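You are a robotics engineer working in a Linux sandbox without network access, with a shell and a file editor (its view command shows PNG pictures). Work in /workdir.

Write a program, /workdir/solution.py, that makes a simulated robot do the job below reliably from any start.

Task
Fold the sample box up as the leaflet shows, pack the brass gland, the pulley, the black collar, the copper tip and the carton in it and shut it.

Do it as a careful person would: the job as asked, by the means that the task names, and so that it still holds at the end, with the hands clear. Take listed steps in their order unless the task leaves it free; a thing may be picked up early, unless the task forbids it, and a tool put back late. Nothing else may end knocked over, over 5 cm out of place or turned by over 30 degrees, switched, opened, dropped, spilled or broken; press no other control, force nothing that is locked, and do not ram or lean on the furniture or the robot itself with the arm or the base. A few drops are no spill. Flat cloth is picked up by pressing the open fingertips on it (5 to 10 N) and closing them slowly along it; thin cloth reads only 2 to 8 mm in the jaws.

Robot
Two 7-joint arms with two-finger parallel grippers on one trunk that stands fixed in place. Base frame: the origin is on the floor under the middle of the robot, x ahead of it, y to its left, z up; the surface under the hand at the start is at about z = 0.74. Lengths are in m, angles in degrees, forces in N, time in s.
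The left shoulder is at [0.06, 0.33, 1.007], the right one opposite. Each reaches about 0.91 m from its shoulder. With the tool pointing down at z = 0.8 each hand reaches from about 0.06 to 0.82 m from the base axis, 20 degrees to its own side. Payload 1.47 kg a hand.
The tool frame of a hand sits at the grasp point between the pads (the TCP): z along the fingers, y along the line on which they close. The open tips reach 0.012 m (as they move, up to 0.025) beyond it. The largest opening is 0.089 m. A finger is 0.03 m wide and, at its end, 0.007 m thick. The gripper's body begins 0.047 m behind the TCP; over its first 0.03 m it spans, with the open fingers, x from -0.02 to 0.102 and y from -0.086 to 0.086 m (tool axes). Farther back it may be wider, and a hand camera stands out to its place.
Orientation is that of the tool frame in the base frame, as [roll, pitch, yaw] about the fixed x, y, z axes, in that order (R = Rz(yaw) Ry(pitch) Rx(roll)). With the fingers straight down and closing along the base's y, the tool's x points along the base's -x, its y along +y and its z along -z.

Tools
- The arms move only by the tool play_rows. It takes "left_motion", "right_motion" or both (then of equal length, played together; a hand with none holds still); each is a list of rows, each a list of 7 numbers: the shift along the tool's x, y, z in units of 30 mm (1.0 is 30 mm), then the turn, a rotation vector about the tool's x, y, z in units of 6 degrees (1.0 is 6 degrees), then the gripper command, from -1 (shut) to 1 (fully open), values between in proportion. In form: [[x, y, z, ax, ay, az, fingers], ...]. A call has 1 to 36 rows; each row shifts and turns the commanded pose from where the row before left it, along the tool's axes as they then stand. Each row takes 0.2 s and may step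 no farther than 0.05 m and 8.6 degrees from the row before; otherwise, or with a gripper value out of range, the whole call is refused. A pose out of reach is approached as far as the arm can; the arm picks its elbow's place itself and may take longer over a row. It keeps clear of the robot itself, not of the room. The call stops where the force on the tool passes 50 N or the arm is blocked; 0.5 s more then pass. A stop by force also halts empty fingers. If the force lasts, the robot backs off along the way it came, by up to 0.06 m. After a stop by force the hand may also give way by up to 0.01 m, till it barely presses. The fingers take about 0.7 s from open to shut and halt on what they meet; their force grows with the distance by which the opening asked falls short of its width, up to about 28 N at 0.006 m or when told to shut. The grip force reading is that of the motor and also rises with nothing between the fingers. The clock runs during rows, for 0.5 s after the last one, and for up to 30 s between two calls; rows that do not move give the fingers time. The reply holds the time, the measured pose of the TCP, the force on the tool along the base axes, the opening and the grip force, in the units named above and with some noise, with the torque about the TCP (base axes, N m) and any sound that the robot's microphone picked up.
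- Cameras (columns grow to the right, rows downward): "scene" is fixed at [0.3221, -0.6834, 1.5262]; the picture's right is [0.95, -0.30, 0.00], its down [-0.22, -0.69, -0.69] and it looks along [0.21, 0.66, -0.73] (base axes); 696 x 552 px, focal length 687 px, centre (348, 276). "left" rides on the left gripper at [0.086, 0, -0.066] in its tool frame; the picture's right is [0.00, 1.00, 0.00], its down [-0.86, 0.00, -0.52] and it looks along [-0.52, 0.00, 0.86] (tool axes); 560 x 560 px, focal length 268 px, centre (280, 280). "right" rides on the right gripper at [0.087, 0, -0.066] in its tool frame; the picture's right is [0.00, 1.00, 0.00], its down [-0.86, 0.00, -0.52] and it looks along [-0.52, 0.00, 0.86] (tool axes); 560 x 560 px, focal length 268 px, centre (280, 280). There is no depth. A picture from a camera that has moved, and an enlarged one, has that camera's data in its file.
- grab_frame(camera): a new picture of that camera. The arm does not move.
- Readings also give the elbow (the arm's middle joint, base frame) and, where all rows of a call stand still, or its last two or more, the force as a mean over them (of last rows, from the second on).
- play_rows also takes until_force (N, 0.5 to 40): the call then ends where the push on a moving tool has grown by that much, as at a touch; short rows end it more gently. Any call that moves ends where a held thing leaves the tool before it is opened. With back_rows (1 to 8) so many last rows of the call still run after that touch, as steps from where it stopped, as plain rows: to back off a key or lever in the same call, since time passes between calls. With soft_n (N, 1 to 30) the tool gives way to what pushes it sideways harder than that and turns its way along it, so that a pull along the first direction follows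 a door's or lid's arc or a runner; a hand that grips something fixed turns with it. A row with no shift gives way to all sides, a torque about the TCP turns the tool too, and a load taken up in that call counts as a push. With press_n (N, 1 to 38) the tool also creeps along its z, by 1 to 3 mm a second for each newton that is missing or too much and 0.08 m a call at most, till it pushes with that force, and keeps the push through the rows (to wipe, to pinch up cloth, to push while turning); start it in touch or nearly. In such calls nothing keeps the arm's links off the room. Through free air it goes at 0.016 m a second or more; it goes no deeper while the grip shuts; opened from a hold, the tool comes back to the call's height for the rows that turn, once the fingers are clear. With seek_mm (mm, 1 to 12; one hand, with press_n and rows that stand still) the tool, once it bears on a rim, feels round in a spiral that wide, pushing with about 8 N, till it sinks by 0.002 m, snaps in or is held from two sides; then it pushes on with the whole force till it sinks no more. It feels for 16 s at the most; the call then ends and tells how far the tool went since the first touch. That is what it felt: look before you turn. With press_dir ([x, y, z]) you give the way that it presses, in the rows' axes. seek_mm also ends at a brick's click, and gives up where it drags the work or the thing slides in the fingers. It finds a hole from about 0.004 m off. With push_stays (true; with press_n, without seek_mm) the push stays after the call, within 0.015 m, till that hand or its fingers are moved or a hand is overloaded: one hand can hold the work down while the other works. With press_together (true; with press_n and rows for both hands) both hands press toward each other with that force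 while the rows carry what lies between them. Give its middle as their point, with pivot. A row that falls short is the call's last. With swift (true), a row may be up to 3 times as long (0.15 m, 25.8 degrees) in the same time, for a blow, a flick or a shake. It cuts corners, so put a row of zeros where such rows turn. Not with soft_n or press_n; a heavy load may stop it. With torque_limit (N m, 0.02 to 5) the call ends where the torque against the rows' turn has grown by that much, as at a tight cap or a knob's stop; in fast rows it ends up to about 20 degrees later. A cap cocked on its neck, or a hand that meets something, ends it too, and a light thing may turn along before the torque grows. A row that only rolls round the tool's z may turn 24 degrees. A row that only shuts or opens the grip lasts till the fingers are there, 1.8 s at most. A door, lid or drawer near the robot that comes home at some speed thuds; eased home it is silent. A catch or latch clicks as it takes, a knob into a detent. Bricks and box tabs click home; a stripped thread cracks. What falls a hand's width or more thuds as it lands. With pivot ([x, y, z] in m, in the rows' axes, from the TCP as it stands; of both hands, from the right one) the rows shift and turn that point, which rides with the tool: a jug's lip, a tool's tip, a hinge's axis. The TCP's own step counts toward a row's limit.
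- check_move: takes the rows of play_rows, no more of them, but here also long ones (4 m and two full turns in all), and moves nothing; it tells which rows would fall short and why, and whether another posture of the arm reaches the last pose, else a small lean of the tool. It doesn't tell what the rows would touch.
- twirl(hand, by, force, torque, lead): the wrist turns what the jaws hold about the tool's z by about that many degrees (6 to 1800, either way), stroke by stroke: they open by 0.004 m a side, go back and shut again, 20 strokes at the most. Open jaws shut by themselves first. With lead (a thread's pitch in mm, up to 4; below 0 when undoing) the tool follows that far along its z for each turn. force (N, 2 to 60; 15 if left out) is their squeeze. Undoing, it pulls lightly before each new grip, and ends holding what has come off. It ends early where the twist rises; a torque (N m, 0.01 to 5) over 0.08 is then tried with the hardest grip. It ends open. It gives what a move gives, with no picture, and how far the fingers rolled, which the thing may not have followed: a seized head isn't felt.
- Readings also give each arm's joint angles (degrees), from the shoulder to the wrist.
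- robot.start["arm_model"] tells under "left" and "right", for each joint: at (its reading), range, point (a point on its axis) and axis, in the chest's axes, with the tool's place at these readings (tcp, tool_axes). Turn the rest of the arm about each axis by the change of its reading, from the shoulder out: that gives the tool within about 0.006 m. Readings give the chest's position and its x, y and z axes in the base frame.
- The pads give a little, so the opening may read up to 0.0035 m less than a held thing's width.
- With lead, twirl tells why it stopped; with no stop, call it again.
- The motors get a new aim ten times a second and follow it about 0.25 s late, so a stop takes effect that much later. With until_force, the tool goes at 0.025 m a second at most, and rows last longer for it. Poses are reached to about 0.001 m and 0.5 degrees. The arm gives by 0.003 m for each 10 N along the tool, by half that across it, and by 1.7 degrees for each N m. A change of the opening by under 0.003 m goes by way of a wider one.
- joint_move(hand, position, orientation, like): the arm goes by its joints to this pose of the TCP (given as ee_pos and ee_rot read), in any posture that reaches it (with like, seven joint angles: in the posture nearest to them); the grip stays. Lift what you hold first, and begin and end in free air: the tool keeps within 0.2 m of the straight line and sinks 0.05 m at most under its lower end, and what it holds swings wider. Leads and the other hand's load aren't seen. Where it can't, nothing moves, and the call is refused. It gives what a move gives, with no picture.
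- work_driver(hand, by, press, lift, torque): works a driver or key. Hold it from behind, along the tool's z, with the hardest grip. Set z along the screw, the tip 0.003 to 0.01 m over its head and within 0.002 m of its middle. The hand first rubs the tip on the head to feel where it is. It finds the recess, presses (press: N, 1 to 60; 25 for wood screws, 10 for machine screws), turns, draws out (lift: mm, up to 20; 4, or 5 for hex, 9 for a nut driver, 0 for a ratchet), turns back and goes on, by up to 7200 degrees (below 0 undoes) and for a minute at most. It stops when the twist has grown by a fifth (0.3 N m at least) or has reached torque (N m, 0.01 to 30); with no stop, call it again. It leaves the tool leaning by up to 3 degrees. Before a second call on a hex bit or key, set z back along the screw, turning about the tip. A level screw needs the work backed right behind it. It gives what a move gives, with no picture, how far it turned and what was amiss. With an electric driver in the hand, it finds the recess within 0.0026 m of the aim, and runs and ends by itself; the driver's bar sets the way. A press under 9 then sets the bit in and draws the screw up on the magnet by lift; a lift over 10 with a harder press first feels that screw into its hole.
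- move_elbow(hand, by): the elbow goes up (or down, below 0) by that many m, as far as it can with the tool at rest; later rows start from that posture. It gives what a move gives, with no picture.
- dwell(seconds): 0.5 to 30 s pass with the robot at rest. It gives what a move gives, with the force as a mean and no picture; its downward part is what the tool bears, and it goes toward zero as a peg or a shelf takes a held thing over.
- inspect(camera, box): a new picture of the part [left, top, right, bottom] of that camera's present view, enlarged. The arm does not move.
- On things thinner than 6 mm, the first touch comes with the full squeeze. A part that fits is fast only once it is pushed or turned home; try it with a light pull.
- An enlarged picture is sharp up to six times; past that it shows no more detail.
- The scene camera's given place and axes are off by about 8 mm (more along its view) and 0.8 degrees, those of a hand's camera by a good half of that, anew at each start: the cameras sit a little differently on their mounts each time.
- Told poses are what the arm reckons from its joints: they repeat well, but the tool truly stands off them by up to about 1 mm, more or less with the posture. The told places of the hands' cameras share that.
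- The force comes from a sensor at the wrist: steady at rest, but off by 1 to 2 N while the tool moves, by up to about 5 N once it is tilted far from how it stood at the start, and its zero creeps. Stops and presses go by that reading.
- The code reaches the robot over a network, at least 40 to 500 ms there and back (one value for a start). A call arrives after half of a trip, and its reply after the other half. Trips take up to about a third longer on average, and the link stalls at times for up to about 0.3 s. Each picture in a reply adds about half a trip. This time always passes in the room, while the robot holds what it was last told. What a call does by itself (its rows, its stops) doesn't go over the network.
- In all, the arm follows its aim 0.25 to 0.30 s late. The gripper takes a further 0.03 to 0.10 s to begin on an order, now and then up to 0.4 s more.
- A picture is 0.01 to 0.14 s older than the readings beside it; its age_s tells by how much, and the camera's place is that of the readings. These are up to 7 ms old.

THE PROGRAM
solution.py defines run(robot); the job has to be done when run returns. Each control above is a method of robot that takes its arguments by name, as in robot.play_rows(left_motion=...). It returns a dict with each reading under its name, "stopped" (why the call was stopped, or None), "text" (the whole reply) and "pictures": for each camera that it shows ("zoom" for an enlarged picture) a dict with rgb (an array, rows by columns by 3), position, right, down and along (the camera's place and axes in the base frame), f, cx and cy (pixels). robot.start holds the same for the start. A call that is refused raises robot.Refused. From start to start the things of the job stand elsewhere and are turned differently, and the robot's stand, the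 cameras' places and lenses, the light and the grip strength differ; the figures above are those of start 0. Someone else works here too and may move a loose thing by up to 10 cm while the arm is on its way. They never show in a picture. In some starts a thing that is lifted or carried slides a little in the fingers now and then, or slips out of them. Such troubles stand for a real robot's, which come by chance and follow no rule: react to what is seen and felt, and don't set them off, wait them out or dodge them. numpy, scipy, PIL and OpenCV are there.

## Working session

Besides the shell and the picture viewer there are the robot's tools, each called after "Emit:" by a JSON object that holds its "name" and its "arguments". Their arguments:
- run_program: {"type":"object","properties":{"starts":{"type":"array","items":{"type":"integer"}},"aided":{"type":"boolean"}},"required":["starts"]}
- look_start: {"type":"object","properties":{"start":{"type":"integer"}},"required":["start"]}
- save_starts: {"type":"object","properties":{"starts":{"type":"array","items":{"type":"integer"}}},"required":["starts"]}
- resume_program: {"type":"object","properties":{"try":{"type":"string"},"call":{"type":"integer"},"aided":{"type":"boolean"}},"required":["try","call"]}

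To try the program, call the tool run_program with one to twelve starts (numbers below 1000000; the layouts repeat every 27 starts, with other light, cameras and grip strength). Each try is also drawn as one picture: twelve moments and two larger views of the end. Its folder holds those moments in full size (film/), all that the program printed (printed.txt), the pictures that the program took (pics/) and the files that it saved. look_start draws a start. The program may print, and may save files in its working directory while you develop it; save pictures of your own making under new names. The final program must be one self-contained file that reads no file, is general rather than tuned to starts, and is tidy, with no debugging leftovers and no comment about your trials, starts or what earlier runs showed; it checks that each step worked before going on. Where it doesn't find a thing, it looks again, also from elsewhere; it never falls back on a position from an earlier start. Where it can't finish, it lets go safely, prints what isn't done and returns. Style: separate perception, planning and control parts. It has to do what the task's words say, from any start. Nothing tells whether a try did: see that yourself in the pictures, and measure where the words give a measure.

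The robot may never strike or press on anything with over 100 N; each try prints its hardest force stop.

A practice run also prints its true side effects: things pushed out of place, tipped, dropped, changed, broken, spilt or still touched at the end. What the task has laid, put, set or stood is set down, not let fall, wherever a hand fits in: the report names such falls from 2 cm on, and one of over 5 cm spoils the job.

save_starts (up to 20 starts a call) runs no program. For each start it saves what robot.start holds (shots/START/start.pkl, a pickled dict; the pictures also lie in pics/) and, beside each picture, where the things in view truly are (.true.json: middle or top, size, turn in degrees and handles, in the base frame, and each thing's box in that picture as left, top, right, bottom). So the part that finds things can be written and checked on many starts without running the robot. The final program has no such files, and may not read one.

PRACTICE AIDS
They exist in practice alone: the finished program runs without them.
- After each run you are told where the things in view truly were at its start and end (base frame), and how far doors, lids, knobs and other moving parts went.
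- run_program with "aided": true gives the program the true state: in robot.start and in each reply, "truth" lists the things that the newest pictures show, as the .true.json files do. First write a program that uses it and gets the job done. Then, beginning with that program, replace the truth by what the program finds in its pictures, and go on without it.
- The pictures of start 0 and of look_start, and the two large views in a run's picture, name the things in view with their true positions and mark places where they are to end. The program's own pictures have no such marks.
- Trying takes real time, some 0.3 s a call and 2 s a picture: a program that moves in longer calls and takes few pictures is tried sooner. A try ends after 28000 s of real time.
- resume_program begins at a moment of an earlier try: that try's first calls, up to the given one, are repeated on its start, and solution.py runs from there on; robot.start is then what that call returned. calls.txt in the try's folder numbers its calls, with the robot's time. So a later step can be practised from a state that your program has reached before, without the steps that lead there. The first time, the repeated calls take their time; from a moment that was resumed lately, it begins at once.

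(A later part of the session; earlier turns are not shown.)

```bash
cd /workdir && cat src/4_planning.py
```

```text
# ======================================================================================================
# Planning: poses for the folds (box frame), places for the box, grasps and places for the parts
# ======================================================================================================

Pose = namedtuple("Pose", "tcp axes gap")
Crease = namedtuple("Crease", "hinge outward length")
Slot = namedtuple("Slot", "u v closing")
Grasp = namedtuple("Grasp", "hand pose opening lean room")
Lookout = namedtuple("Lookout", "u height inward")

SIDE = {hand: Crease(vec(0, 86.6 * s, 1.5), s * V, 44.6) for hand, s in SIGN.items()}
WING = {hand: Crease(vec(190, 81.6 * s, 1.5), s * V, 36.9) for hand, s in SIGN.items()}
FLAP = Crease(vec(242.6, 0, 1.5), U, 35.5)
INNER_WALL = Crease(vec(-117.4, 0, 1.5), -U, 45.8)
BACK_HINGE = vec(69.2, 0, 1.5)
DOUBLE_WALL_U = -65.8
TIPPED = 82
TRAVEL_HEIGHT = 150
PRESS_POINTS = np.array([(u, s * v, CARD) for s in (1, -1) for u, v in ((-138, 40), (-40, 106), (40, 106), (180, 45))])

# In packing order: each slot leaves room for the fingers between the walls and the parts already there.
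SLOTS = {"pulley": Slot(-28, -20, 86), "carton": Slot(27, 30, 63), "black collar": Slot(-2, -57, 13),
         "brass gland": Slot(25, -29, 119), "copper tip": Slot(-22, 36, 87)}
GRIP_HEIGHT = {"pulley": 7, "carton": 7, "black collar": 6, "brass gland": 4.5, "copper tip": 9}


def bearing(angle):
    return vec(cos(angle), sin(angle), 0)


def tool_axes(camera, toward=U, lean=0.0):
    """Fingers down, the camera on the given side, the wrist leaning `toward` a side."""
    return turn(np.cross(W, toward), lean) @ np.column_stack([camera, np.cross(camera, W), -W])


def tip_pose(point, axes, gap, finger=None):
    """Puts the middle between the fingertips at a point, or else the tip of the pad on the side `finger`."""
    aside = 0 if finger is None else np.sign(axes[:, 1] @ finger) * gap / 2
    return Pose(np.asarray(point, float) - axes @ (0, aside, fingertip_reach(gap)), axes, gap)


def tip_of(pose, finger=None):
    return pose.tcp - tip_pose((0, 0, 0), pose.axes, pose.gap, finger).tcp


def shifted(pose, shift, gap=None):
    return Pose(pose.tcp + shift, pose.axes, pose.gap if gap is None else gap)


def raised(pose, height):
    """The same pose with the fingertips at that height."""
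    return shifted(pose, (height - tip_of(pose)[2]) * W)


def placed(frame, pose):
    return Pose(frame.to_base(pose.tcp), frame.axes @ pose.axes, pose.gap)


def seen_from(frame, pose):
    return Pose(frame.to_local(pose.tcp), frame.axes.T @ pose.axes, pose.gap)


def pinch_pose(point, axes, thickness=CARD):
    return tip_pose(point, axes, thickness)._replace(gap=0)


def spanning_pose(near, far, camera):
    """One fingertip at each of two points that lie one behind the other along u."""
    across = far - near
    return tip_pose((near + far) / 2, tool_axes(camera, -U, heading(across[::2])), np.linalg.norm(across))


def rest_pose(hand):
    return Pose(vec(330, 330 * SIGN[hand], 200), tool_axes(U), 60)


def upright_arm_pose(hand):
    return Pose(vec(520, 300 * SIGN[hand], 340), tool_axes(U), 60)


def watch_pose(hand, lookout):
    """Turned inward, the camera is nearly above the creases at the hand's side; else it sees the box's profile."""
    s, (u, height, inward) = SIGN[hand], lookout
    return Pose(vec(u, s * (150 if inward else 115), height), tool_axes(-s * V if inward else s * V), 88)


def holding_pose(u, v, camera, toward, lean):
    """Shut fingertips just over the card, ready to press it on the table."""
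    axes = tool_axes(camera, toward, lean)
    return tip_pose((u, v, CARD + 3 + np.abs(axes[2, :2]) @ (15, 5.5)), axes, 0)


def floor_holder_pose(hand):
    return holding_pose(0, 50 * SIGN[hand], U, SIGN[hand] * V, 12)


def lid_holder_pose(hand):
    return holding_pose(190, 44 * SIGN[hand], U, SIGN[hand] * V, 12)


def edge_pose(crease, camera, angle=0.0):
    """One pad on the table, a little beyond a panel's free edge."""
    point = (crease.hinge + (crease.length * cos(angle) + 7) * crease.outward) * (1, 1, 0)
    return tip_pose(point, tool_axes(camera, crease.outward, 6), 60, crease.outward)


def pad_push(crease, camera, angle, gap=None):
    """One pad behind a panel that stands at that angle."""
    lean, depth = np.interp(angle, (90, 135), (6, 16)), crease.length / 4.5
    axes = tool_axes(camera, crease.outward, lean)
    along, behind = (crease.outward * cos(a) + W * sin(a) for a in (angle, angle - 90))
    point = crease.hinge + CARD / 2 * behind + crease.length * along + depth * (
        axes[:, 2] if angle < 90 - lean else -along)
    return tip_pose(point, axes, gap or np.interp(angle, (50, 100), (60, 26)), crease.outward)


def ear_poses(hand, end, side_angle):
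    """The sweep that turns an ear (end -1: front, 1: back) flat on its side wall, the pinch and the release."""
    s, lean = SIGN[hand], 0.7 * (90 - side_angle)
    axes = tool_axes(U, s * V, lean)
    up, inward, outward = -axes[:, 2], vec(0, -s * cos(lean), sin(lean)), end * U
    hinge = vec(65.6 * end, 86.6 * s, 1.5) + 24 * up

    def behind_ear(angle, distance=CARD / 2):
        pad = 36 * sin(angle) - distance * cos(angle) - np.interp(angle, (70, 100), (17, 0))
        gap = 48 if angle < 110 else min(48, pad + 9)
        return tip_pose(hinge + outward * (36 * cos(angle) + distance * sin(angle) + 15) + inward * (pad - gap / 2),
                        axes, gap)
    sweep = [behind_ear(0, 14)] + [behind_ear(angle) for angle in range(0, 166, 15)]
    release = tip_pose(hinge - 20 * outward + 8 * inward, axes, 30)
    return sweep, pinch_pose(hinge - 20 * outward + 2.6 * inward, axes, 8), [release, shifted(release, 52 * up)]


def inner_wall_point(front, bend, distance):
    """A point in the inner wall, with the front wall raised by `front` and the inner wall bent on by `bend`."""
    def way(angle):
        return vec(-cos(angle), 0, sin(angle))
    return vec(-69.1, -15, 1.5) + 44.9 * way(front) + 6.8 * way(front + bend / 4) + distance * way(front + bend)


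def inner_wall_push(bend, gap):
    """One pad behind the inner wall's free edge."""
    axes = tool_axes(-V, -U, 6)
    return tip_pose(inner_wall_point(bend / 16, bend, 42.4) - CARD / 2 * U + 11 * axes[:, 2], axes, gap, -U)


def inner_wall_grip(front, bend, gap=0):
    """The fingers round the inner wall; while they are open, the outer pad lies on it."""
    axes = tool_axes(-V, -U, 90 - front - bend)
    point = inner_wall_point(front, bend, 20)
    return tip_pose(point - CARD / 2 * U, axes, gap, -U) if gap else pinch_pose(point, axes)


def ears_press(side_angle):
    """A fingertip on the upper edge of each back ear, with the sides at that angle."""
    v, w = 86.6 - 45.5 * sin(side_angle) + 35.9 * cos(side_angle), 45.5 * cos(side_angle) + 35.9 * sin(side_angle)
    return tip_pose((63, 0, w), tool_axes(U), min(2 * v - 12, 89))


def roll_pose(front, top, bend, height):
    """One fingertip on the inner wall, the other at that height on the front wall."""
    def way(angle):
        return vec(-cos(angle), 0, sin(angle))
    foot, inner = vec(-69.1, -15, 1.5), front + top + bend
    on_inner = foot + 44.9 * way(front) + 6.8 * way(front + top) + 30 * way(inner) + CARD / 2 * way(inner - 90)
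    return spanning_pose(foot + height * way(front) + CARD / 2 * way(front - 90), on_inner, -V)


def roll_over_poses(hanging_low):
    """The back of a finger tips the inner wall over, and its tip draws both walls on. The inner wall gets steeper
    only as the front wall rises: lying on the ears, it would drag them along."""
    landing = (-71, 52, 26) if hanging_low else (-64, 63, 26)
    tipping = [(-146, 58, 12), (-100, 69, 20), (-77, 68, 26), landing, (-55, 51, 24)]
    rolling = [(79, 14, 107, 29), (84, 14, 113, 24), (88, 16, 121, 20), (90, 35, 118, 18), (90, 55, 112, 16)]
    return ([tip_pose((u, -15, w), tool_axes(-V, -U, lean), 46, U) for u, w, lean in tipping],
            [roll_pose(*values) for values in rolling])


def double_wall_grip(v, height):
    """The right hand on the front wall, leaning away from the left arm."""
    return pinch_pose((DOUBLE_WALL_U, v, height), tool_axes(-V, -V, 12), 3 * CARD)


def front_holder_pose():
    return holding_pose(40, 40, U, vec(0.4, 1, 0), 16)


def flap_holder_pose():
    return holding_pose(145, 0, -U, -U, 20)


def latch_pose():
    return tip_pose((DOUBLE_WALL_U + 4, 60, 60), tool_axes(U, V, 35), 0)


def side_grip(hand, u, height, camera, lean):
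    """The fingers on the side wall, which they hold upright; the wrist leans toward the lid."""
    return pinch_pose((u, 86.8 * SIGN[hand], height), tool_axes(camera, U, lean))


def tipping_grip(angle):
    """The fingers on the left side wall, with the tray tipped by that angle toward the lid."""
    grip, bend = side_grip("left", 32, 24, -U, -22), turn(V, angle)
    return Pose(BACK_HINGE + bend @ (grip.tcp - BACK_HINGE), bend @ grip.axes, 0)


def lid_arc(holding):
    """The way down to a pose on the lid: the far edge of the fingertips takes the raised lid along."""
    far = (tip_of(holding) - BACK_HINGE) * U + 15 * U
    return [shifted(holding, turn(-V, angle) @ far - far) for angle in (42, 30, 20, 10)]


def tray_press(holding):
    """Shut fingertips just over the tray's floor, with the camera on the same side as in that pose."""
    return tip_pose((20, 0, CARD + 6), tool_axes(bearing(lean_and_heading(holding.axes)[1])), 0)


def lid_point(back, lid, distance):
    """A point on the lid's outer face; both angles count from the table."""
    def way(angle):
        return vec(cos(angle), 0, sin(angle))
    return BACK_HINGE + 45.1 * way(back) + distance * way(lid) + CARD / 2 * way(lid - 90)


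def lid_push(back, angle):
    """The far pad behind the lid."""
    lean = np.interp(angle, (110, 150), (6, 0))
    axes = tool_axes(V, U, lean)
    if angle < 90 - lean:
        point = lid_point(back, angle, 129) + 14 * axes[:, 2]
    else:
        point = lid_point(back, angle, np.interp(angle, (100, 150), (115, 92)))
    return tip_pose(point, axes, np.interp(angle, (90, 125), (70, 88)), U)


def tuck_pose(lid, flap, along_lid, along_flap):
    """One fingertip on the lid, the other behind the flap."""
    on_lid = lid_point(87, lid, along_lid)
    on_flap = lid_point(87, lid, 128.3) + turn(-V, lid) @ (CARD / 2 * W + turn(-V, flap) @ (along_flap, 0, -CARD / 2))
    return spanning_pose(on_flap, on_lid, V)


def tuck_poses():
    """The flap is bent in and led behind the front wall; then one fingertip alone takes the lid down."""
    tuck = [(155, 50, 97, 24), (155, 70, 92, 24), (155, 90, 88, 24), (156, 110, 85, 24), (161, 112, 85, 24),
            (165, 110, 85, 22), (168, 106, 85, 20)]
    down = [(168.5, 14, 50), (169, 12, 56), (170, 10, 63), (171, 8, 72), (174, 8, 75), (178, 8, 75), (183, 8, 75)]
    return [tuck_pose(*values) for values in tuck] + [
        tip_pose(lid_point(87, lid, 85), tool_axes(V, -U, lean), gap, U) for lid, lean, gap in down]


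def backstop_pose():
    """Both fingertips behind the back wall."""
    axes = tool_axes(U, U, 14)
    return tip_pose(vec(72.5, -10, 24) + 15 * axes[:, 0], axes, 70)


def slot_pose(name, slot, side=90):
    return tip_pose((slot.u, slot.v, CARD + GRIP_HEIGHT[name]), tool_axes(bearing(slot.closing + side)),
                    PARTS[name].width)


def look_in_pose():
    return Pose(vec(-60, 0, 125), tool_axes(U), 80)


# --- reach and room -----------------------------------------------------------------------------------

def shoulder(hand):
    return vec(60, 330 * SIGN[hand], 1007)


def wrist_offset(hand, pose):
    return pose.tcp - 247 * pose.axes[:, 2] - shoulder(hand)


def reach_margin(hand, pose):
    x, y, z = wrist_offset(hand, pose).T
    return 640 - np.hypot(np.hypot(x, y) - 76, z)


def lean_and_heading(axes):
    """Splits tool axes into a lean (a level rotation vector) and the side of the camera before leaning."""
    axis = np.cross(W, -axes[:, 2])
    lean = axis / max(np.linalg.norm(axis), 1e-9) * np.degrees(np.arccos(np.clip(-axes[2, 2], -1, 1)))
    return lean, heading(Rotation.from_rotvec(-np.radians(lean)).apply(axes[:, 0]))


def twist(hand, pose):
    """About how far the last joint is from its middle: it is there with the camera away from the shoulder."""
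    return wrap(lean_and_heading(pose.axes)[1] - heading(wrist_offset(hand, pose)))


def gripper_points(pose):
    tip, half = fingertip_reach(pose.gap), pose.gap / 2
    profile = [(0, 0), (6, 0), (13, 9), (20, 20), (26, 30), (29, 35), (32, 40), (44, 58), (44, 70)]
    points = [(x, s * (half + y), tip - z) for x in (-15, 0, 15) for s in (-1, 1) for y, z in profile]
    points += itertools.product((-50, 45, 104), (-16, 16), (-60, -95))
    points += itertools.product((-42, 42), (-50, 50), (-47, -150, -250))
    return np.array(points, float) @ pose.axes.T + pose.tcp


def distances(points, solid):
    """How far points are at least from a solid, taken as an upright prism; below zero inside it."""
    outline = cv2.convexHull(solid[:, :2].astype(np.float32))[:, 0].astype(float)
    sides = np.roll(outline, -1, axis=0) - outline
    normals = sides[:, ::-1] * (1, -1) / np.maximum(np.linalg.norm(sides, axis=1, keepdims=True), 1e-9)
    beside = (points[..., :2] @ normals.T - (outline * normals).sum(1)).max(-1)
    return np.maximum(beside, points[..., 2] - solid[:, 2].max())


def clearance(points, solids):
    return min((distances(points, solid).min() for solid in solids), default=999.0)


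def standing_solids(table):
    return [ROOM.to_base(prism(outline, 0, 300)) for outline in table.obstacles]


def rim_of(points, spacing):
    """Points on the table all round the hull of the given ones."""
    corners = cv2.convexHull(np.array(points, np.float32)[:, :2].copy())[:, 0]
    return np.array([(*(a + (b - a) * t), 0) for a, b in zip(corners, np.roll(corners, -1, axis=0))
                     for t in np.arange(0, 1, spacing / max(np.linalg.norm(b - a), spacing))])


def blank_rim():
    return rim_of(np.vstack(joined(box_solids({}))), 25)


# --- where the box is worked on -----------------------------------------------------------------------

Station = namedtuple("Station", "place lookout area")


def choose_place(table, poses, card, least_x, wanted):
    """The place for the box, near the wanted one, at which these poses are in reach and clear of obstacles."""
    points = np.vstack([card] + [gripper_points(pose) for _, pose in poses])
    obstacles = standing_solids(table)

    def merit(place):
        reach = min(reach_margin(hand, placed(place, pose)) for hand, pose in poses)
        room = clearance(place.to_base(points), obstacles)
        return (min(reach, 20) + 3 * min(reach - 3, 0) + min(room, 35) + 3 * min(room - 5, 0)
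                - 0.05 * np.linalg.norm(place.xy - wanted))
    return max((Place(least_x + dx, y, 0.0) for dx in range(0, 121, 10) for y in range(-80, 221, 10)), key=merit)


def choose_stations(table, blank):
    """Places for three stages: the tray; the back wall and the lid, with the box near enough to reach; packing."""
    def both(make, *values):
        return [(hand, make(hand, *values)) for hand in HANDS]
    over_tray, over_lid, beside_box = Lookout(30, 140, True), Lookout(130, 180, True), Lookout(45, 180, False)
    poses = both(lambda hand: edge_pose(SIDE[hand], U)) + both(lambda hand: ear_poses(hand, 1, 80)[0][0])
    poses += both(floor_holder_pose) + both(watch_pose, over_tray) + both(watch_pose, over_tray._replace(inward=False))
    poses += [("right", inner_wall_grip(90, 30)), ("left", ears_press(76))]
    least_x = max(440, table.near + 180)
    walls = choose_place(table, poses, blank_rim(), least_x, (least_x, np.clip(blank.y, 0, 100)))

    poses = both(lambda hand: raised(edge_pose(WING[hand], U), TRAVEL_HEIGHT)) + both(lid_holder_pose)
    poses += both(watch_pose, over_lid) + [("left", shifted(tipping_grip(TIPPED), 15 * U))]
    poses += [("left", raised(edge_pose(FLAP, V), height)) for height in (0, TRAVEL_HEIGHT)]
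    least_x = max(370, table.near + 75)
    flaps = choose_place(table, poses, blank_rim(), max(330, table.near - 20), (least_x, walls.y))

    poses = both(lambda hand: tip_pose((27, -57 if hand == "left" else 36, 10), tool_axes(U), 40))
    poses += [("left", shifted(lid_push(30, 30), (22, 0, 70))), ("right", shifted(backstop_pose(), 25 * U))]
    packing = choose_place(table, poses, np.zeros((1, 3)), least_x, flaps.xy)
    return [Station(walls, over_tray, rectangle(-215, 150, -185, 185) + rectangle(150, 295, -135, 135)),
            Station(flaps, over_lid, rectangle(-110, 240, -165, 165) + rectangle(240, 325, -80, 80)),
            Station(packing, beside_box, rectangle(-110, 260, -130, 130))]


def work_area(stations):
    """Solids over the part of the table on which the box and the hands round it will move."""
    areas = [station.place.to_base(prism(station.area, 0, 100)) for station in stations]
    return [np.vstack(pair) for pair in zip(areas, areas[1:] or areas)]


def swept_area(way):
    areas = [place.to_base(blank_rim() + 100 * W) for place in way]
    return [np.vstack(pair) for pair in zip(areas, areas[1:])]


def press_pairs(place, table):
    """Which of the PRESS_POINTS the left hand (rows) and the right hand (columns) can press at the same time."""
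    points = place.to_base(PRESS_POINTS)
    free = points[:, 0] > max(table.near + 15, 240)
    for solid in standing_solids(table):
        free &= distances(points + 45 * U, solid) > 85
    left, right = (free & (reach_margin(hand, tip_pose(points + 80 * W, DOWN, 0)) > 5) for hand in HANDS)
    apart = points[:, None] - points
    return left[:, None] & right & (apart[..., 1] > 110) & (np.linalg.norm(apart, axis=-1) > 200)


def plan_stroke(way, table):
    """The poses through which both hands, pressing on the blank, take it as far along its way as they can.
    They aim a little beyond the end, because the arms give way to the blank's drag."""
    lasting = np.cumprod([press_pairs(place, table) for place in way], axis=0).sum(0)
    way = way[:lasting.max()]
    if len(way) < 2:
        raise Trouble("the hands do not reach the blank together")
    middle = way[len(way) // 2]
    y = middle.to_base(PRESS_POINTS)[:, 1]
    pair = np.unravel_index(np.argmax(1000 * lasting + y[:, None] - y), lasting.shape)
    stroke = {hand: [placed(place, tip_pose(PRESS_POINTS[k], tool_axes(bearing(-middle.yaw)), 0)) for place in way]
              for hand, k in zip(HANDS, pair)}
    for poses in stroke.values():
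        step = poses[-1].tcp - poses[-2].tcp
        poses[-1] = shifted(poses[-1], 4 * step / max(np.linalg.norm(step), 4))
    return stroke


def plan_slide(box, goal, table, parts=()):
    """The places that the blank passes: it is turned on the way or, if need be, aside."""
    def way(via, angle):
        def at(middle, yaw):
            return Place(*(middle - 56 * bearing(yaw)[:2]), yaw)
        keys = [(*place.to_base(56 * U)[:2], box.yaw + a) for place, a in ((box, 0), (goal, angle))]
        if via is not None:
            keys[1:1] = [(*via, box.yaw), (*via, box.yaw + angle)]
        keys, places = np.array(keys), [box]
        for a, b in zip(keys, keys[1:]):
            count = int(max(np.linalg.norm((b - a)[:2]) / 40, abs(b - a)[2] / 12)) + 1
            places += [at(key[:2], key[2]) for key in np.linspace(a, b, count + 1)[1:]]
        return places

    def cost(places):
        rims = np.array([place.to_base(rim) for place in places])
        cramped = sum(np.maximum(25 - distances(rims, solid).min(1), 0).sum() for solid in standing_solids(table))
        cramped += sum(np.clip(15 - distances(rims, solid).min(1), 0, 15).max() for solid in parts)
        overhang = np.maximum(table.near - rims[..., 0].min(1), 0).max()
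        unreached = sum(not (a & b).any() for a, b in itertools.pairwise(press_pairs(p, table) for p in places))
        return 10 * (cramped + 50 * unreached + max(190 - rims[..., 0].min(), 0)) + overhang + 3 * len(places)
    rim, angle = blank_rim(), wrap(goal.yaw - box.yaw)
    vias = [None] + list(itertools.product(table.near + np.arange(100, 301, 40), range(-160, 281, 40)))
    angles = [angle] if abs(angle) < 120 else [angle, angle - 360 * np.sign(angle)]
    return min((way(via, a) for via in vias for a in angles), key=cost)


# --- the parts ----------------------------------------------------------------------------------------

def plan_grasp(name, place, floor, solids, hands=HANDS):
    """The grasp with most room round the fingers; the hand leans toward its shoulder only to reach far out."""
    part = PARTS[name]
    point = vec(place.x, place.y, floor + GRIP_HEIGHT[name])

    def grasps():
        for hand, angle in itertools.product(hands, place.yaw + np.arange(0, 360, part.period or 15)):
            for lean in range(0, 28, 3):
                axes = tool_axes(bearing(angle), shoulder(hand) - point, lean)
                pose = tip_pose(point + max(15 * abs(axes[2, 0]) - 3, 0) * W, axes, part.width)
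                if reach_margin(hand, placed(ROOM, shifted(pose, 70 * W))) > 4:
                    break
            for opening in (part.width + 24, part.width + 12):
                room = clearance(gripper_points(placed(ROOM, pose._replace(gap=opening))), solids)
                yield Grasp(hand, pose, opening, lean, room)

    def merit(grasp):
        pose = placed(ROOM, grasp.pose)
        reach = reach_margin(grasp.hand, pose)
        return (min(grasp.room, 12) + 0.3 * (grasp.opening - part.width)
                + 0.02 * SIGN[grasp.hand] * place.y + min(reach - 20, 0) - 100 * abs(pose.axes[2, 1])
                - 0.01 * abs(twist(grasp.hand, pose)) - max(abs(twist(grasp.hand, pose)) - 150, 0))
    return max(grasps(), key=merit)


def fence(u0, u1, v):
    """Solids as high as the walls, all round a rectangle of the box's floor."""
    return [prism(rectangle(*sides), 0, 47) for sides in (
        (-999, u0, -999, 999), (u1, 999, -999, 999), (-999, 999, v, 999), (-999, 999, -999, -v))]


WALLS = fence(-60.8, 64.2, 85)
FREE_FLOOR = fence(-55, 64, 79)


def lies_in_box(name, place, box):
    """Whether the part stands clear of where the lid's flap and wings go."""
    return clearance(box.to_local(np.vstack(part_solids(name, place))), FREE_FLOOR) > -2


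def choose_slot(name, solids):
    """The part's own slot or, if something is in its way, the nearest place with room for it and the fingers."""
    part, own = PARTS[name], SLOTS[name]

    def room(spots, closing):
        pose = slot_pose(name, Slot(0, 0, closing))._replace(gap=part.width + 7)
        body = rim_of(part.outline, 8) @ turn(W, closing + 90).T + CARD * W
        return np.min([distances(spots[:, None] + points, solid).min(1) for points, limits in (
            (body, FREE_FLOOR), (gripper_points(pose), WALLS)) for solid in limits + solids], axis=0)
    if room(vec(own.u, own.v, 0)[None], own.closing)[0] > -1:
        return own
    spots = np.array(list(itertools.product(range(-42, 51, 4), range(-66, 67, 4), [0])))
    closings = own.closing + np.arange(-90, 90, 15)
    merits = np.array([np.minimum(room(spots, closing), 2.5) - 0.003 * abs(closing - own.closing)
                       for closing in closings]) - 0.02 * np.linalg.norm(spots[:, :2] - own[:2], axis=1)
    turned, spot = np.unravel_index(np.argmax(merits), merits.shape)
    return Slot(*spots[spot, :2], closings[turned])


def plan_packing(hand, name, box, solids):
    """The hand with a part at its place in the box, with the camera on the side that twists the wrist less."""
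    slot = choose_slot(name, [box.to_local(solid) for solid in solids])
    poses = [slot_pose(name, slot, side) for side in (90, -90)]
    return min(poses, key=lambda pose: abs(twist(hand, placed(box, pose))))


def way_into_box(start, goal):
    """From beside or behind the lid, the way leads along the box's side first."""
    u, v, _ = start.tcp
    if abs(v) < 90 and u < 90:
        return []
    return [start._replace(tcp=vec(u, np.sign(v) * max(abs(v), 190), 0)),
            goal._replace(tcp=vec(goal.tcp[0], np.sign(v) * 170, 0))]


def parking_spot(hand, start, table, keep_free, others):
    """The nearest spot, easy for this hand to reach, that is clear of the work and of other things."""
    grid = Grid(max(table.near + 50, 280), table.far - 60, table.right + 50, table.left - 50, 10)
    points = grid.points(0).reshape(-1, 3)
    cost = 0.3 * np.linalg.norm(points[:, :2] - start, axis=1)
    for solids, room in ((keep_free, 45), (others, 75), (standing_solids(table), 130)):
        for solid in solids:
            cost += 5 * np.maximum(room - distances(points, solid), 0)
    cost += 5 * np.maximum(np.linalg.norm((points - shoulder(hand))[:, :2], axis=1) - 600, 0)
    cost += 5 * np.maximum(-SIGN[hand] * points[:, 1], 0)
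    return points[np.argmin(cost), :2]
```

```bash
cd /workdir && cat src/5_control.py
```

```text
# ======================================================================================================
# Control
# ======================================================================================================

MAX_ROWS = 36
MAX_TURN = 8.0
GIVE = 0.55
UPRIGHT_ARM_JOINTS = [4, -3, 0, 98, 0, 85, 0]


class Slipped(Trouble):
    """A part left the fingers."""


class OutOfReach(Trouble):
    """An arm has come to the end of its reach or of a joint."""


class Arms:
    """Turns poses in the base frame into rows, and keeps track of where each hand has been told to be."""

    def __init__(self, robot):
        self.robot, self.reply = robot, robot.start
        self.aim = {hand: self.measured(hand) for hand in HANDS}
        self.force_zero = {hand: np.zeros(3) for hand in HANDS}
        self.carrying = None
        self.clicks = 0

    def measured(self, hand):
        return Pose(1000 * vec(*self.reply[hand + "_ee_pos"]),
                    Rotation.from_euler("xyz", self.reply[hand + "_ee_rot"], degrees=True).as_matrix(),
                    min(1000 * self.reply[hand + "_finger_gap"], 89))

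    def force(self, hand):
        return vec(*self.reply[hand + "_ft_force"]) - self.force_zero[hand]

    def picture(self, hand):
        return self.robot.grab_frame(camera=hand)["pictures"][hand]

    def steps(self, hand, poses, stride, free):
        """Cuts the way through the poses into rows. In free air the hand turns the way its wrist allows."""
        last, way = self.aim[hand], []
        joint = SIGN[hand] * self.reply[hand + "_joint angles"][6]
        twisted = joint + wrap(twist(hand, last) - joint)
        for pose in poses:
            (lean, side), (next_lean, next_side) = lean_and_heading(last.axes), lean_and_heading(pose.axes)
            roll = wrap(next_side - side)
            twisted += roll - wrap(heading(wrist_offset(hand, pose)) - heading(wrist_offset(hand, last)))
            if free and abs(twisted) > 180:
                roll, twisted = roll - 360 * np.sign(twisted), wrap(twisted)
            bend = np.linalg.norm(next_lean - lean)
            count = int(max(np.linalg.norm(pose.tcp - last.tcp) / stride, (abs(roll) + bend) / MAX_TURN)) + 1
            for t in np.arange(1, count + 1) / count:
                tilt = Rotation.from_rotvec(np.radians(lean + t * (next_lean - lean))).as_matrix()
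                way.append(Pose(last.tcp + t * (pose.tcp - last.tcp), tilt @ tool_axes(bearing(side + t * roll)),
                                last.gap + t * (pose.gap - last.gap)))
            last = pose
        gap = self.aim[hand].gap
        for index, pose in enumerate(way):
            gap = pose.gap if abs(pose.gap - gap) > 3.05 or pose.gap == 0 else gap
            way[index] = pose._replace(gap=gap)
        return way

    def rows(self, hand, way):
        rows = []
        for last, pose in zip([self.aim[hand]] + way, way):
            rotation = Rotation.from_matrix(last.axes.T @ pose.axes).as_rotvec(degrees=True)
            rows.append([*((pose.tcp - last.tcp) @ last.axes / 30), *(rotation / 6), min(pose.gap / 44.5 - 1, 1)])
        return np.array(rows).tolist()

    def play(self, paths, stride=40, free=False, **options):
        """Moves the hands through their poses. Tells whether a touch that was asked for ended the move."""
        ways = {hand: self.steps(hand, poses, stride, free) for hand, poses in paths.items()}
        length = max(map(len, ways.values())) + free
        ways = {hand: way + way[-1:] * (length - len(way)) for hand, way in ways.items()}
        done = 0
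        while done < length:
            batch = {hand: way[done:done + MAX_ROWS] for hand, way in ways.items()}
            try:
                self.reply = self.robot.play_rows(
                    **{hand + "_motion": self.rows(hand, way) for hand, way in batch.items()}, **options)
            except self.robot.Refused as refusal:
                raise Trouble(f"a move was refused: {refusal}") from refusal
            self.clicks += sum(heard.count("click") for heard in re.findall("heard:.*", self.reply["text"]))
            stop = self.reply["stopped"]
            if not stop:
                self.check_reach({hand: way[-1] for hand, way in batch.items()})
                for hand, way in batch.items():
                    self.arrive(hand, way[-1], free and done + MAX_ROWS >= length, options)
                done += MAX_ROWS
                continue
            row = int((re.findall(r"row (\d+)", stop) or [1])[0])
            touched = "as much as was asked" in stop
            for hand, way in batch.items():
                self.halt(hand, way[:row], touched)
            if touched:
                return True
            if "held thing left" not in stop:
                raise Trouble(stop)
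            if self.carrying:
                raise Slipped(f"the {self.carrying} left the fingers")
            return self.play({hand: way[done + row - 1:] for hand, way in ways.items()}, stride, free, **options)
        return False

    def check_reach(self, targets):
        short = re.search(r"(left|right) hand out of reach", self.reply["text"])
        if short and any(np.linalg.norm(self.measured(hand).tcp - target.tcp) > 5 for hand, target in targets.items()):
            self.aim.update({hand: self.measured(hand)._replace(gap=target.gap) for hand, target in targets.items()})
            raise OutOfReach(f"the {short[1]} hand does not reach a pose")

    def arrive(self, hand, target, free, options):
        """Corrects the reckoning of the told pose by the measured one, where that can be done."""
        measured, force = self.measured(hand), self.force(hand)
        miss = measured.tcp - target.tcp
        self.aim[hand] = target
        if "press_n" in options:
            direction = target.axes @ options["press_dir"]
            self.aim[hand] = shifted(target, direction * (direction @ (miss - GIVE * force)))
        elif free:
            self.force_zero[hand] = self.force_zero[hand] + force
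            error = Rotation.from_matrix(target.axes.T @ measured.axes).as_rotvec()
            trust = 1 if np.linalg.norm(miss) > 1.2 else 0.3
            self.aim[hand] = Pose(target.tcp + trust * miss,
                                  target.axes @ Rotation.from_rotvec(0.3 * error).as_matrix(), target.gap)
        elif np.linalg.norm(miss - GIVE * force) > 2 + 0.4 * np.linalg.norm(force):
            self.aim[hand] = shifted(target, miss - GIVE * force)

    def halt(self, hand, way, on_line):
        """After a stop the told pose is the measured one or, after a touch, the nearest one on the way."""
        measured, nearest = self.measured(hand), []
        for last, pose in zip([self.aim[hand]] + way, way):
            leg = pose.tcp - last.tcp
            nearest.append(shifted(pose, -leg * np.clip((pose.tcp - measured.tcp) @ leg / max(leg @ leg, 1e-9), 0, 1)))
        self.aim[hand] = (min(nearest, key=lambda pose: np.linalg.norm(pose.tcp - measured.tcp)) if on_line
                          else measured._replace(gap=way[-1].gap))

    def travel(self, frame, **paths):
        """Moves one hand or both through free air."""
        self.play({hand: [placed(frame, pose) for pose in poses] for hand, poses in paths.items()}, 45, True)

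    def is_wound(self, hand):
        """Whether the shoulder's joints have wound up against each other, which costs reach."""
        return abs(self.reply[hand + "_joint angles"][2]) > 50

    def unwind(self, hand):
        """With the upper arm upright, these joints can turn back while the tool stays nearly at rest."""
        self.travel(ROOM, **{hand: [raised(Hand(self, hand, ROOM).aim, 200), upright_arm_pose(hand)]})
        self.reply = self.robot.move_elbow(hand=hand, by=0.3)
        self.reply = self.robot.joint_move(hand=hand, position=self.reply[hand + "_ee_pos"],
                                           orientation=self.reply[hand + "_ee_rot"], like=UPRIGHT_ARM_JOINTS)
        self.aim[hand] = self.measured(hand)._replace(gap=self.aim[hand].gap)


class Hand:
    """One hand, with poses and directions given in a frame on the table."""

    def __init__(self, arms, name, frame):
        self.arms, self.name, self.frame = arms, name, frame

    @property
    def aim(self):
        return seen_from(self.frame, self.arms.aim[self.name])

    @property
    def pose(self):
        return seen_from(self.frame, self.arms.measured(self.name))

    @property
    def force(self):
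        return self.arms.force(self.name) @ self.frame.axes

    def travel(self, *poses):
        self.arms.travel(self.frame, **{self.name: poses})

    def move(self, *poses, stride=40, **options):
        return self.arms.play({self.name: [placed(self.frame, pose) for pose in poses]}, stride, **options)

    def feel(self, shift, force):
        """Moves slowly, at most that far, and tells whether it touched something."""
        return self.move(shifted(self.aim, shift), stride=4, until_force=force)

    def press(self, direction, force, poses=None, **options):
        direction = (direction / np.linalg.norm(direction)) @ self.aim.axes
        self.move(*(poses or [self.aim] * 6), press_n=force, press_dir=direction.tolist(), **options)

    def grip(self, gap):
        self.move(*[self.aim._replace(gap=gap)] * 2)
        return self.pose.gap

    def squeeze(self):
        """Shuts the fingers and keeps on till what they hold has stopped giving way."""
        gap, last = self.grip(0), np.inf
        while last - gap > 0.3:
            gap, last = self.grip(0), gap
        return gap

    def rise(self, height):
        """Goes straight up or, where the arm cannot, up and a little toward the shoulder."""
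        try:
            self.travel(raised(self.aim, max(height, tip_of(self.aim)[2])))
        except OutOfReach:
            inward = bearing(heading(self.frame.to_local(shoulder(self.name)) - self.aim.tcp))
            self.travel(raised(shifted(self.aim, 70 * inward), height))

    @contextmanager
    def holding_down(self, pose, force, brace=0 * U, height=CARD, arc=()):
        """Presses the card on the table, braced toward a side; the hand comes and goes from above or along an arc.
        The press is slanted toward the shoulder, because the arm gives away from it under the load."""
        if arc:
            self.travel(raised(arc[0], TRAVEL_HEIGHT), arc[0])
            self.move(*arc[1:], pose, stride=10)
        else:
            self.travel(raised(pose, 85), pose)
        outward = bearing(heading(wrist_offset(self.name, self.arms.aim[self.name])) - self.frame.yaw)
        direction = -W - 0.55 * outward + 0.2 * brace
        self.press(direction, force / np.linalg.norm(direction), [self.aim] * 8, push_stays=True)
        if not height - 5 < tip_of(self.pose)[2] < tip_of(pose)[2] or self.force[2] < force / 2:
            raise Trouble("the card is not held down")
        yield
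        self.move(shifted(pose, -5 * direction), *arc[::-1], stride=10)
        self.rise(85)

    def pinch(self, pose, opening, thickness):
        """Comes along the fingers, shuts them, and checks that they hold that much card."""
        self.travel(shifted(pose, -60 * pose.axes[:, 2], opening))
        self.move(pose._replace(gap=opening), stride=20)
        self.shut_on(thickness)

    def shut_on(self, thickness):
        gap = self.grip(0)
        if not thickness - 1.6 < gap < thickness + 2.5:
            raise Trouble(f"the fingers hold {gap:.1f} mm instead of {thickness:.0f} mm of card")

    def unpinch(self, opening=30, distance=60):
        self.grip(opening)
        self.travel(shifted(self.aim, -distance * self.aim.axes[:, 2]))

    def lift_edge(self, crease, camera, angle):
        """Presses a pad on a panel's free edge and lifts it by friction. Gives the crease where it was felt."""
        start = edge_pose(crease, camera, angle)
        self.travel(raised(start, 80), raised(start, 36))
        if not self.feel(-39 * W, 2) or tip_of(self.pose, crease.outward)[2] > 2.5:
            raise Trouble("the fingertip does not find the table beside the card")
        self.move(shifted(self.aim, -0.5 * W))
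        if not self.feel(-16 * crease.outward, 5):
            raise Trouble("the fingertip does not find the card's edge")
        self.press(-crease.outward, 13)
        felt = (tip_of(self.pose, crease.outward) - crease.hinge) @ crease.outward - crease.length * cos(angle)
        crease = crease._replace(hinge=crease.hinge + np.clip(felt + 1, -6, 6) * crease.outward)

        def edge(a):
            return crease.length * (crease.outward * cos(a) + W * sin(a))
        for low, high in itertools.pairwise(np.linspace(angle, 60, 5)):
            arc = [shifted(self.aim, edge(a) - edge(low)) for a in np.linspace(low, high, 5)[1:]]
            self.press(-edge((low + high) / 2), 13, arc)
            if np.linalg.norm(tip_of(self.pose, crease.outward) - crease.hinge) < crease.length - 9:
                raise Trouble("the card's edge slid off the pad")
        self.travel(shifted(self.aim, 38 * crease.outward))
        return crease

    def fold_over(self, crease, camera, angle, limit, force):
        """Folds a panel from `angle` on past upright, so that it springs back to about upright."""
        if angle < 22:
            crease, angle = self.lift_edge(crease, camera, angle), 28
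        else:
            self.travel(raised(shifted(pad_push(crease, camera, angle), 14 * crease.outward), 80))
        self.move(shifted(pad_push(crease, camera, angle), 8 * crease.outward))
        self.move(*[pad_push(crease, camera, a) for a in np.append(np.arange(angle, limit, 8), limit)])
        if force:
            self.press(-crease.outward * sin(limit) + W * cos(limit), force)
        self.move(*[pad_push(crease, camera, a, 26) for a in np.linspace(limit - 10, 0.42 * limit, 7)])
        self.rise(TRAVEL_HEIGHT)
```

```bash
cd /workdir && cat src/1_base.py && cat tools/build.py && cat tools/sum.sh && ls runs | tail -20
```

```text
"""Folds a mailer box from its flat blank, packs five parts in it and shuts it.

Lengths are in mm, angles in degrees, forces in N. The box frame has its origin on the table under the
middle of the box's floor: u points to the lid, v to the left, w up.
"""
import itertools
import re
from collections import namedtuple
from contextlib import contextmanager, suppress
from functools import partial

import cv2
import numpy as np
from scipy.optimize import least_squares
from scipy.spatial.transform import Rotation

# ======================================================================================================
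# Geometry
# ======================================================================================================

TABLE_Z = 740.0
HANDS = ("left", "right")
SIGN = {"left": 1, "right": -1}
OTHER = {"left": "right", "right": "left"}
U, V, W = np.eye(3)
DOWN = np.diag([-1.0, 1.0, -1.0])


class Trouble(Exception):
    """A step did not work."""


def vec(*values):
    return np.array(values, float)


def sin(angle):
    return np.sin(np.radians(angle))


def cos(angle):
    return np.cos(np.radians(angle))


def wrap(angle, period=360):
    return (angle + period / 2) % period - period / 2


def turn(axis, angle):
    return Rotation.from_rotvec(np.radians(angle) * np.asarray(axis) / np.linalg.norm(axis)).as_matrix()


def heading(direction):
    return np.degrees(np.arctan2(direction[1], direction[0]))


class Place(namedtuple("Place", "x y yaw")):
    """A frame that lies on the table."""

    @property
    def axes(self):
        c, s = cos(self.yaw), sin(self.yaw)
        return np.array([[c, -s, 0], [s, c, 0], [0, 0, 1]])

    @property
    def xy(self):
        return vec(self.x, self.y)

    def to_base(self, points):
        return np.asarray(points, float) @ self.axes.T + (self.x, self.y, TABLE_Z)

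    def to_local(self, points):
        return (np.asarray(points, float) - (self.x, self.y, TABLE_Z)) @ self.axes


ROOM = Place(0.0, 0.0, 0.0)


def prism(outline, low, high):
    return np.array([(x, y, z) for z in (low, high) for x, y in outline], float)


def rectangle(x0, x1, y0, y1):
    return [(x0, y0), (x1, y0), (x1, y1), (x0, y1)]


def disc(diameter, corners=24):
    return [(diameter / 2 * cos(a), diameter / 2 * sin(a)) for a in np.arange(corners) * 360 / corners]


"""build.py final | build.py [stop=N] [from=RUN:STEP] [tries=N] [x=experiment.py]"""
import sys,glob,pickle,os
os.chdir('/workdir')
src=''.join(open(f).read() for f in sorted(glob.glob('src/*.py')))
if sys.argv[1:]!=['final']:
    o=dict(a.split('=') for a in sys.argv[1:]); state=None
    if 'from' in o:
        r,k=o['from'].split(':'); d=glob.glob(f'runs/{r}*')[0]; state=open(f'{d}/state{k}.pkl','rb').read(); print('resume',os.path.basename(d),'call',pickle.loads(state)['n'])
    src+=f"\nMODEL_SRC={open('dev/model.py').read()!r}\nSTATE={state!r}\nSTOP={o.get('stop',99)}\nTRIES={o.get('tries','TRIES')}\n"+open('dev/shim.py').read()
    if 'x' in o: src+=open(o['x']).read()
open('solution.py','w').write(src); compile(src,'solution.py','exec')
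# sum.sh RUN : one short report a start
for d in /workdir/runs/${1}*; do echo "== $(basename $d)"; awk '/^## /{s=$2} /PRINT|CLEAR|FIT False|SPOT.*False|limit at|thud|MOVED|joint_move|Traceback/{print "  [" s "] " substr($0,1,170)}' $d/log.txt | head -${2:-12}; done
079_start13
080_start13
081_start13
082_start13
083_start13
084_start13
085_start13
086_start13
087_start13
088_start14
088_start15
088_start17
088_start5
089_start5
090_start14
090_start15
090_start16
090_start17
091_start15
092_start15
```

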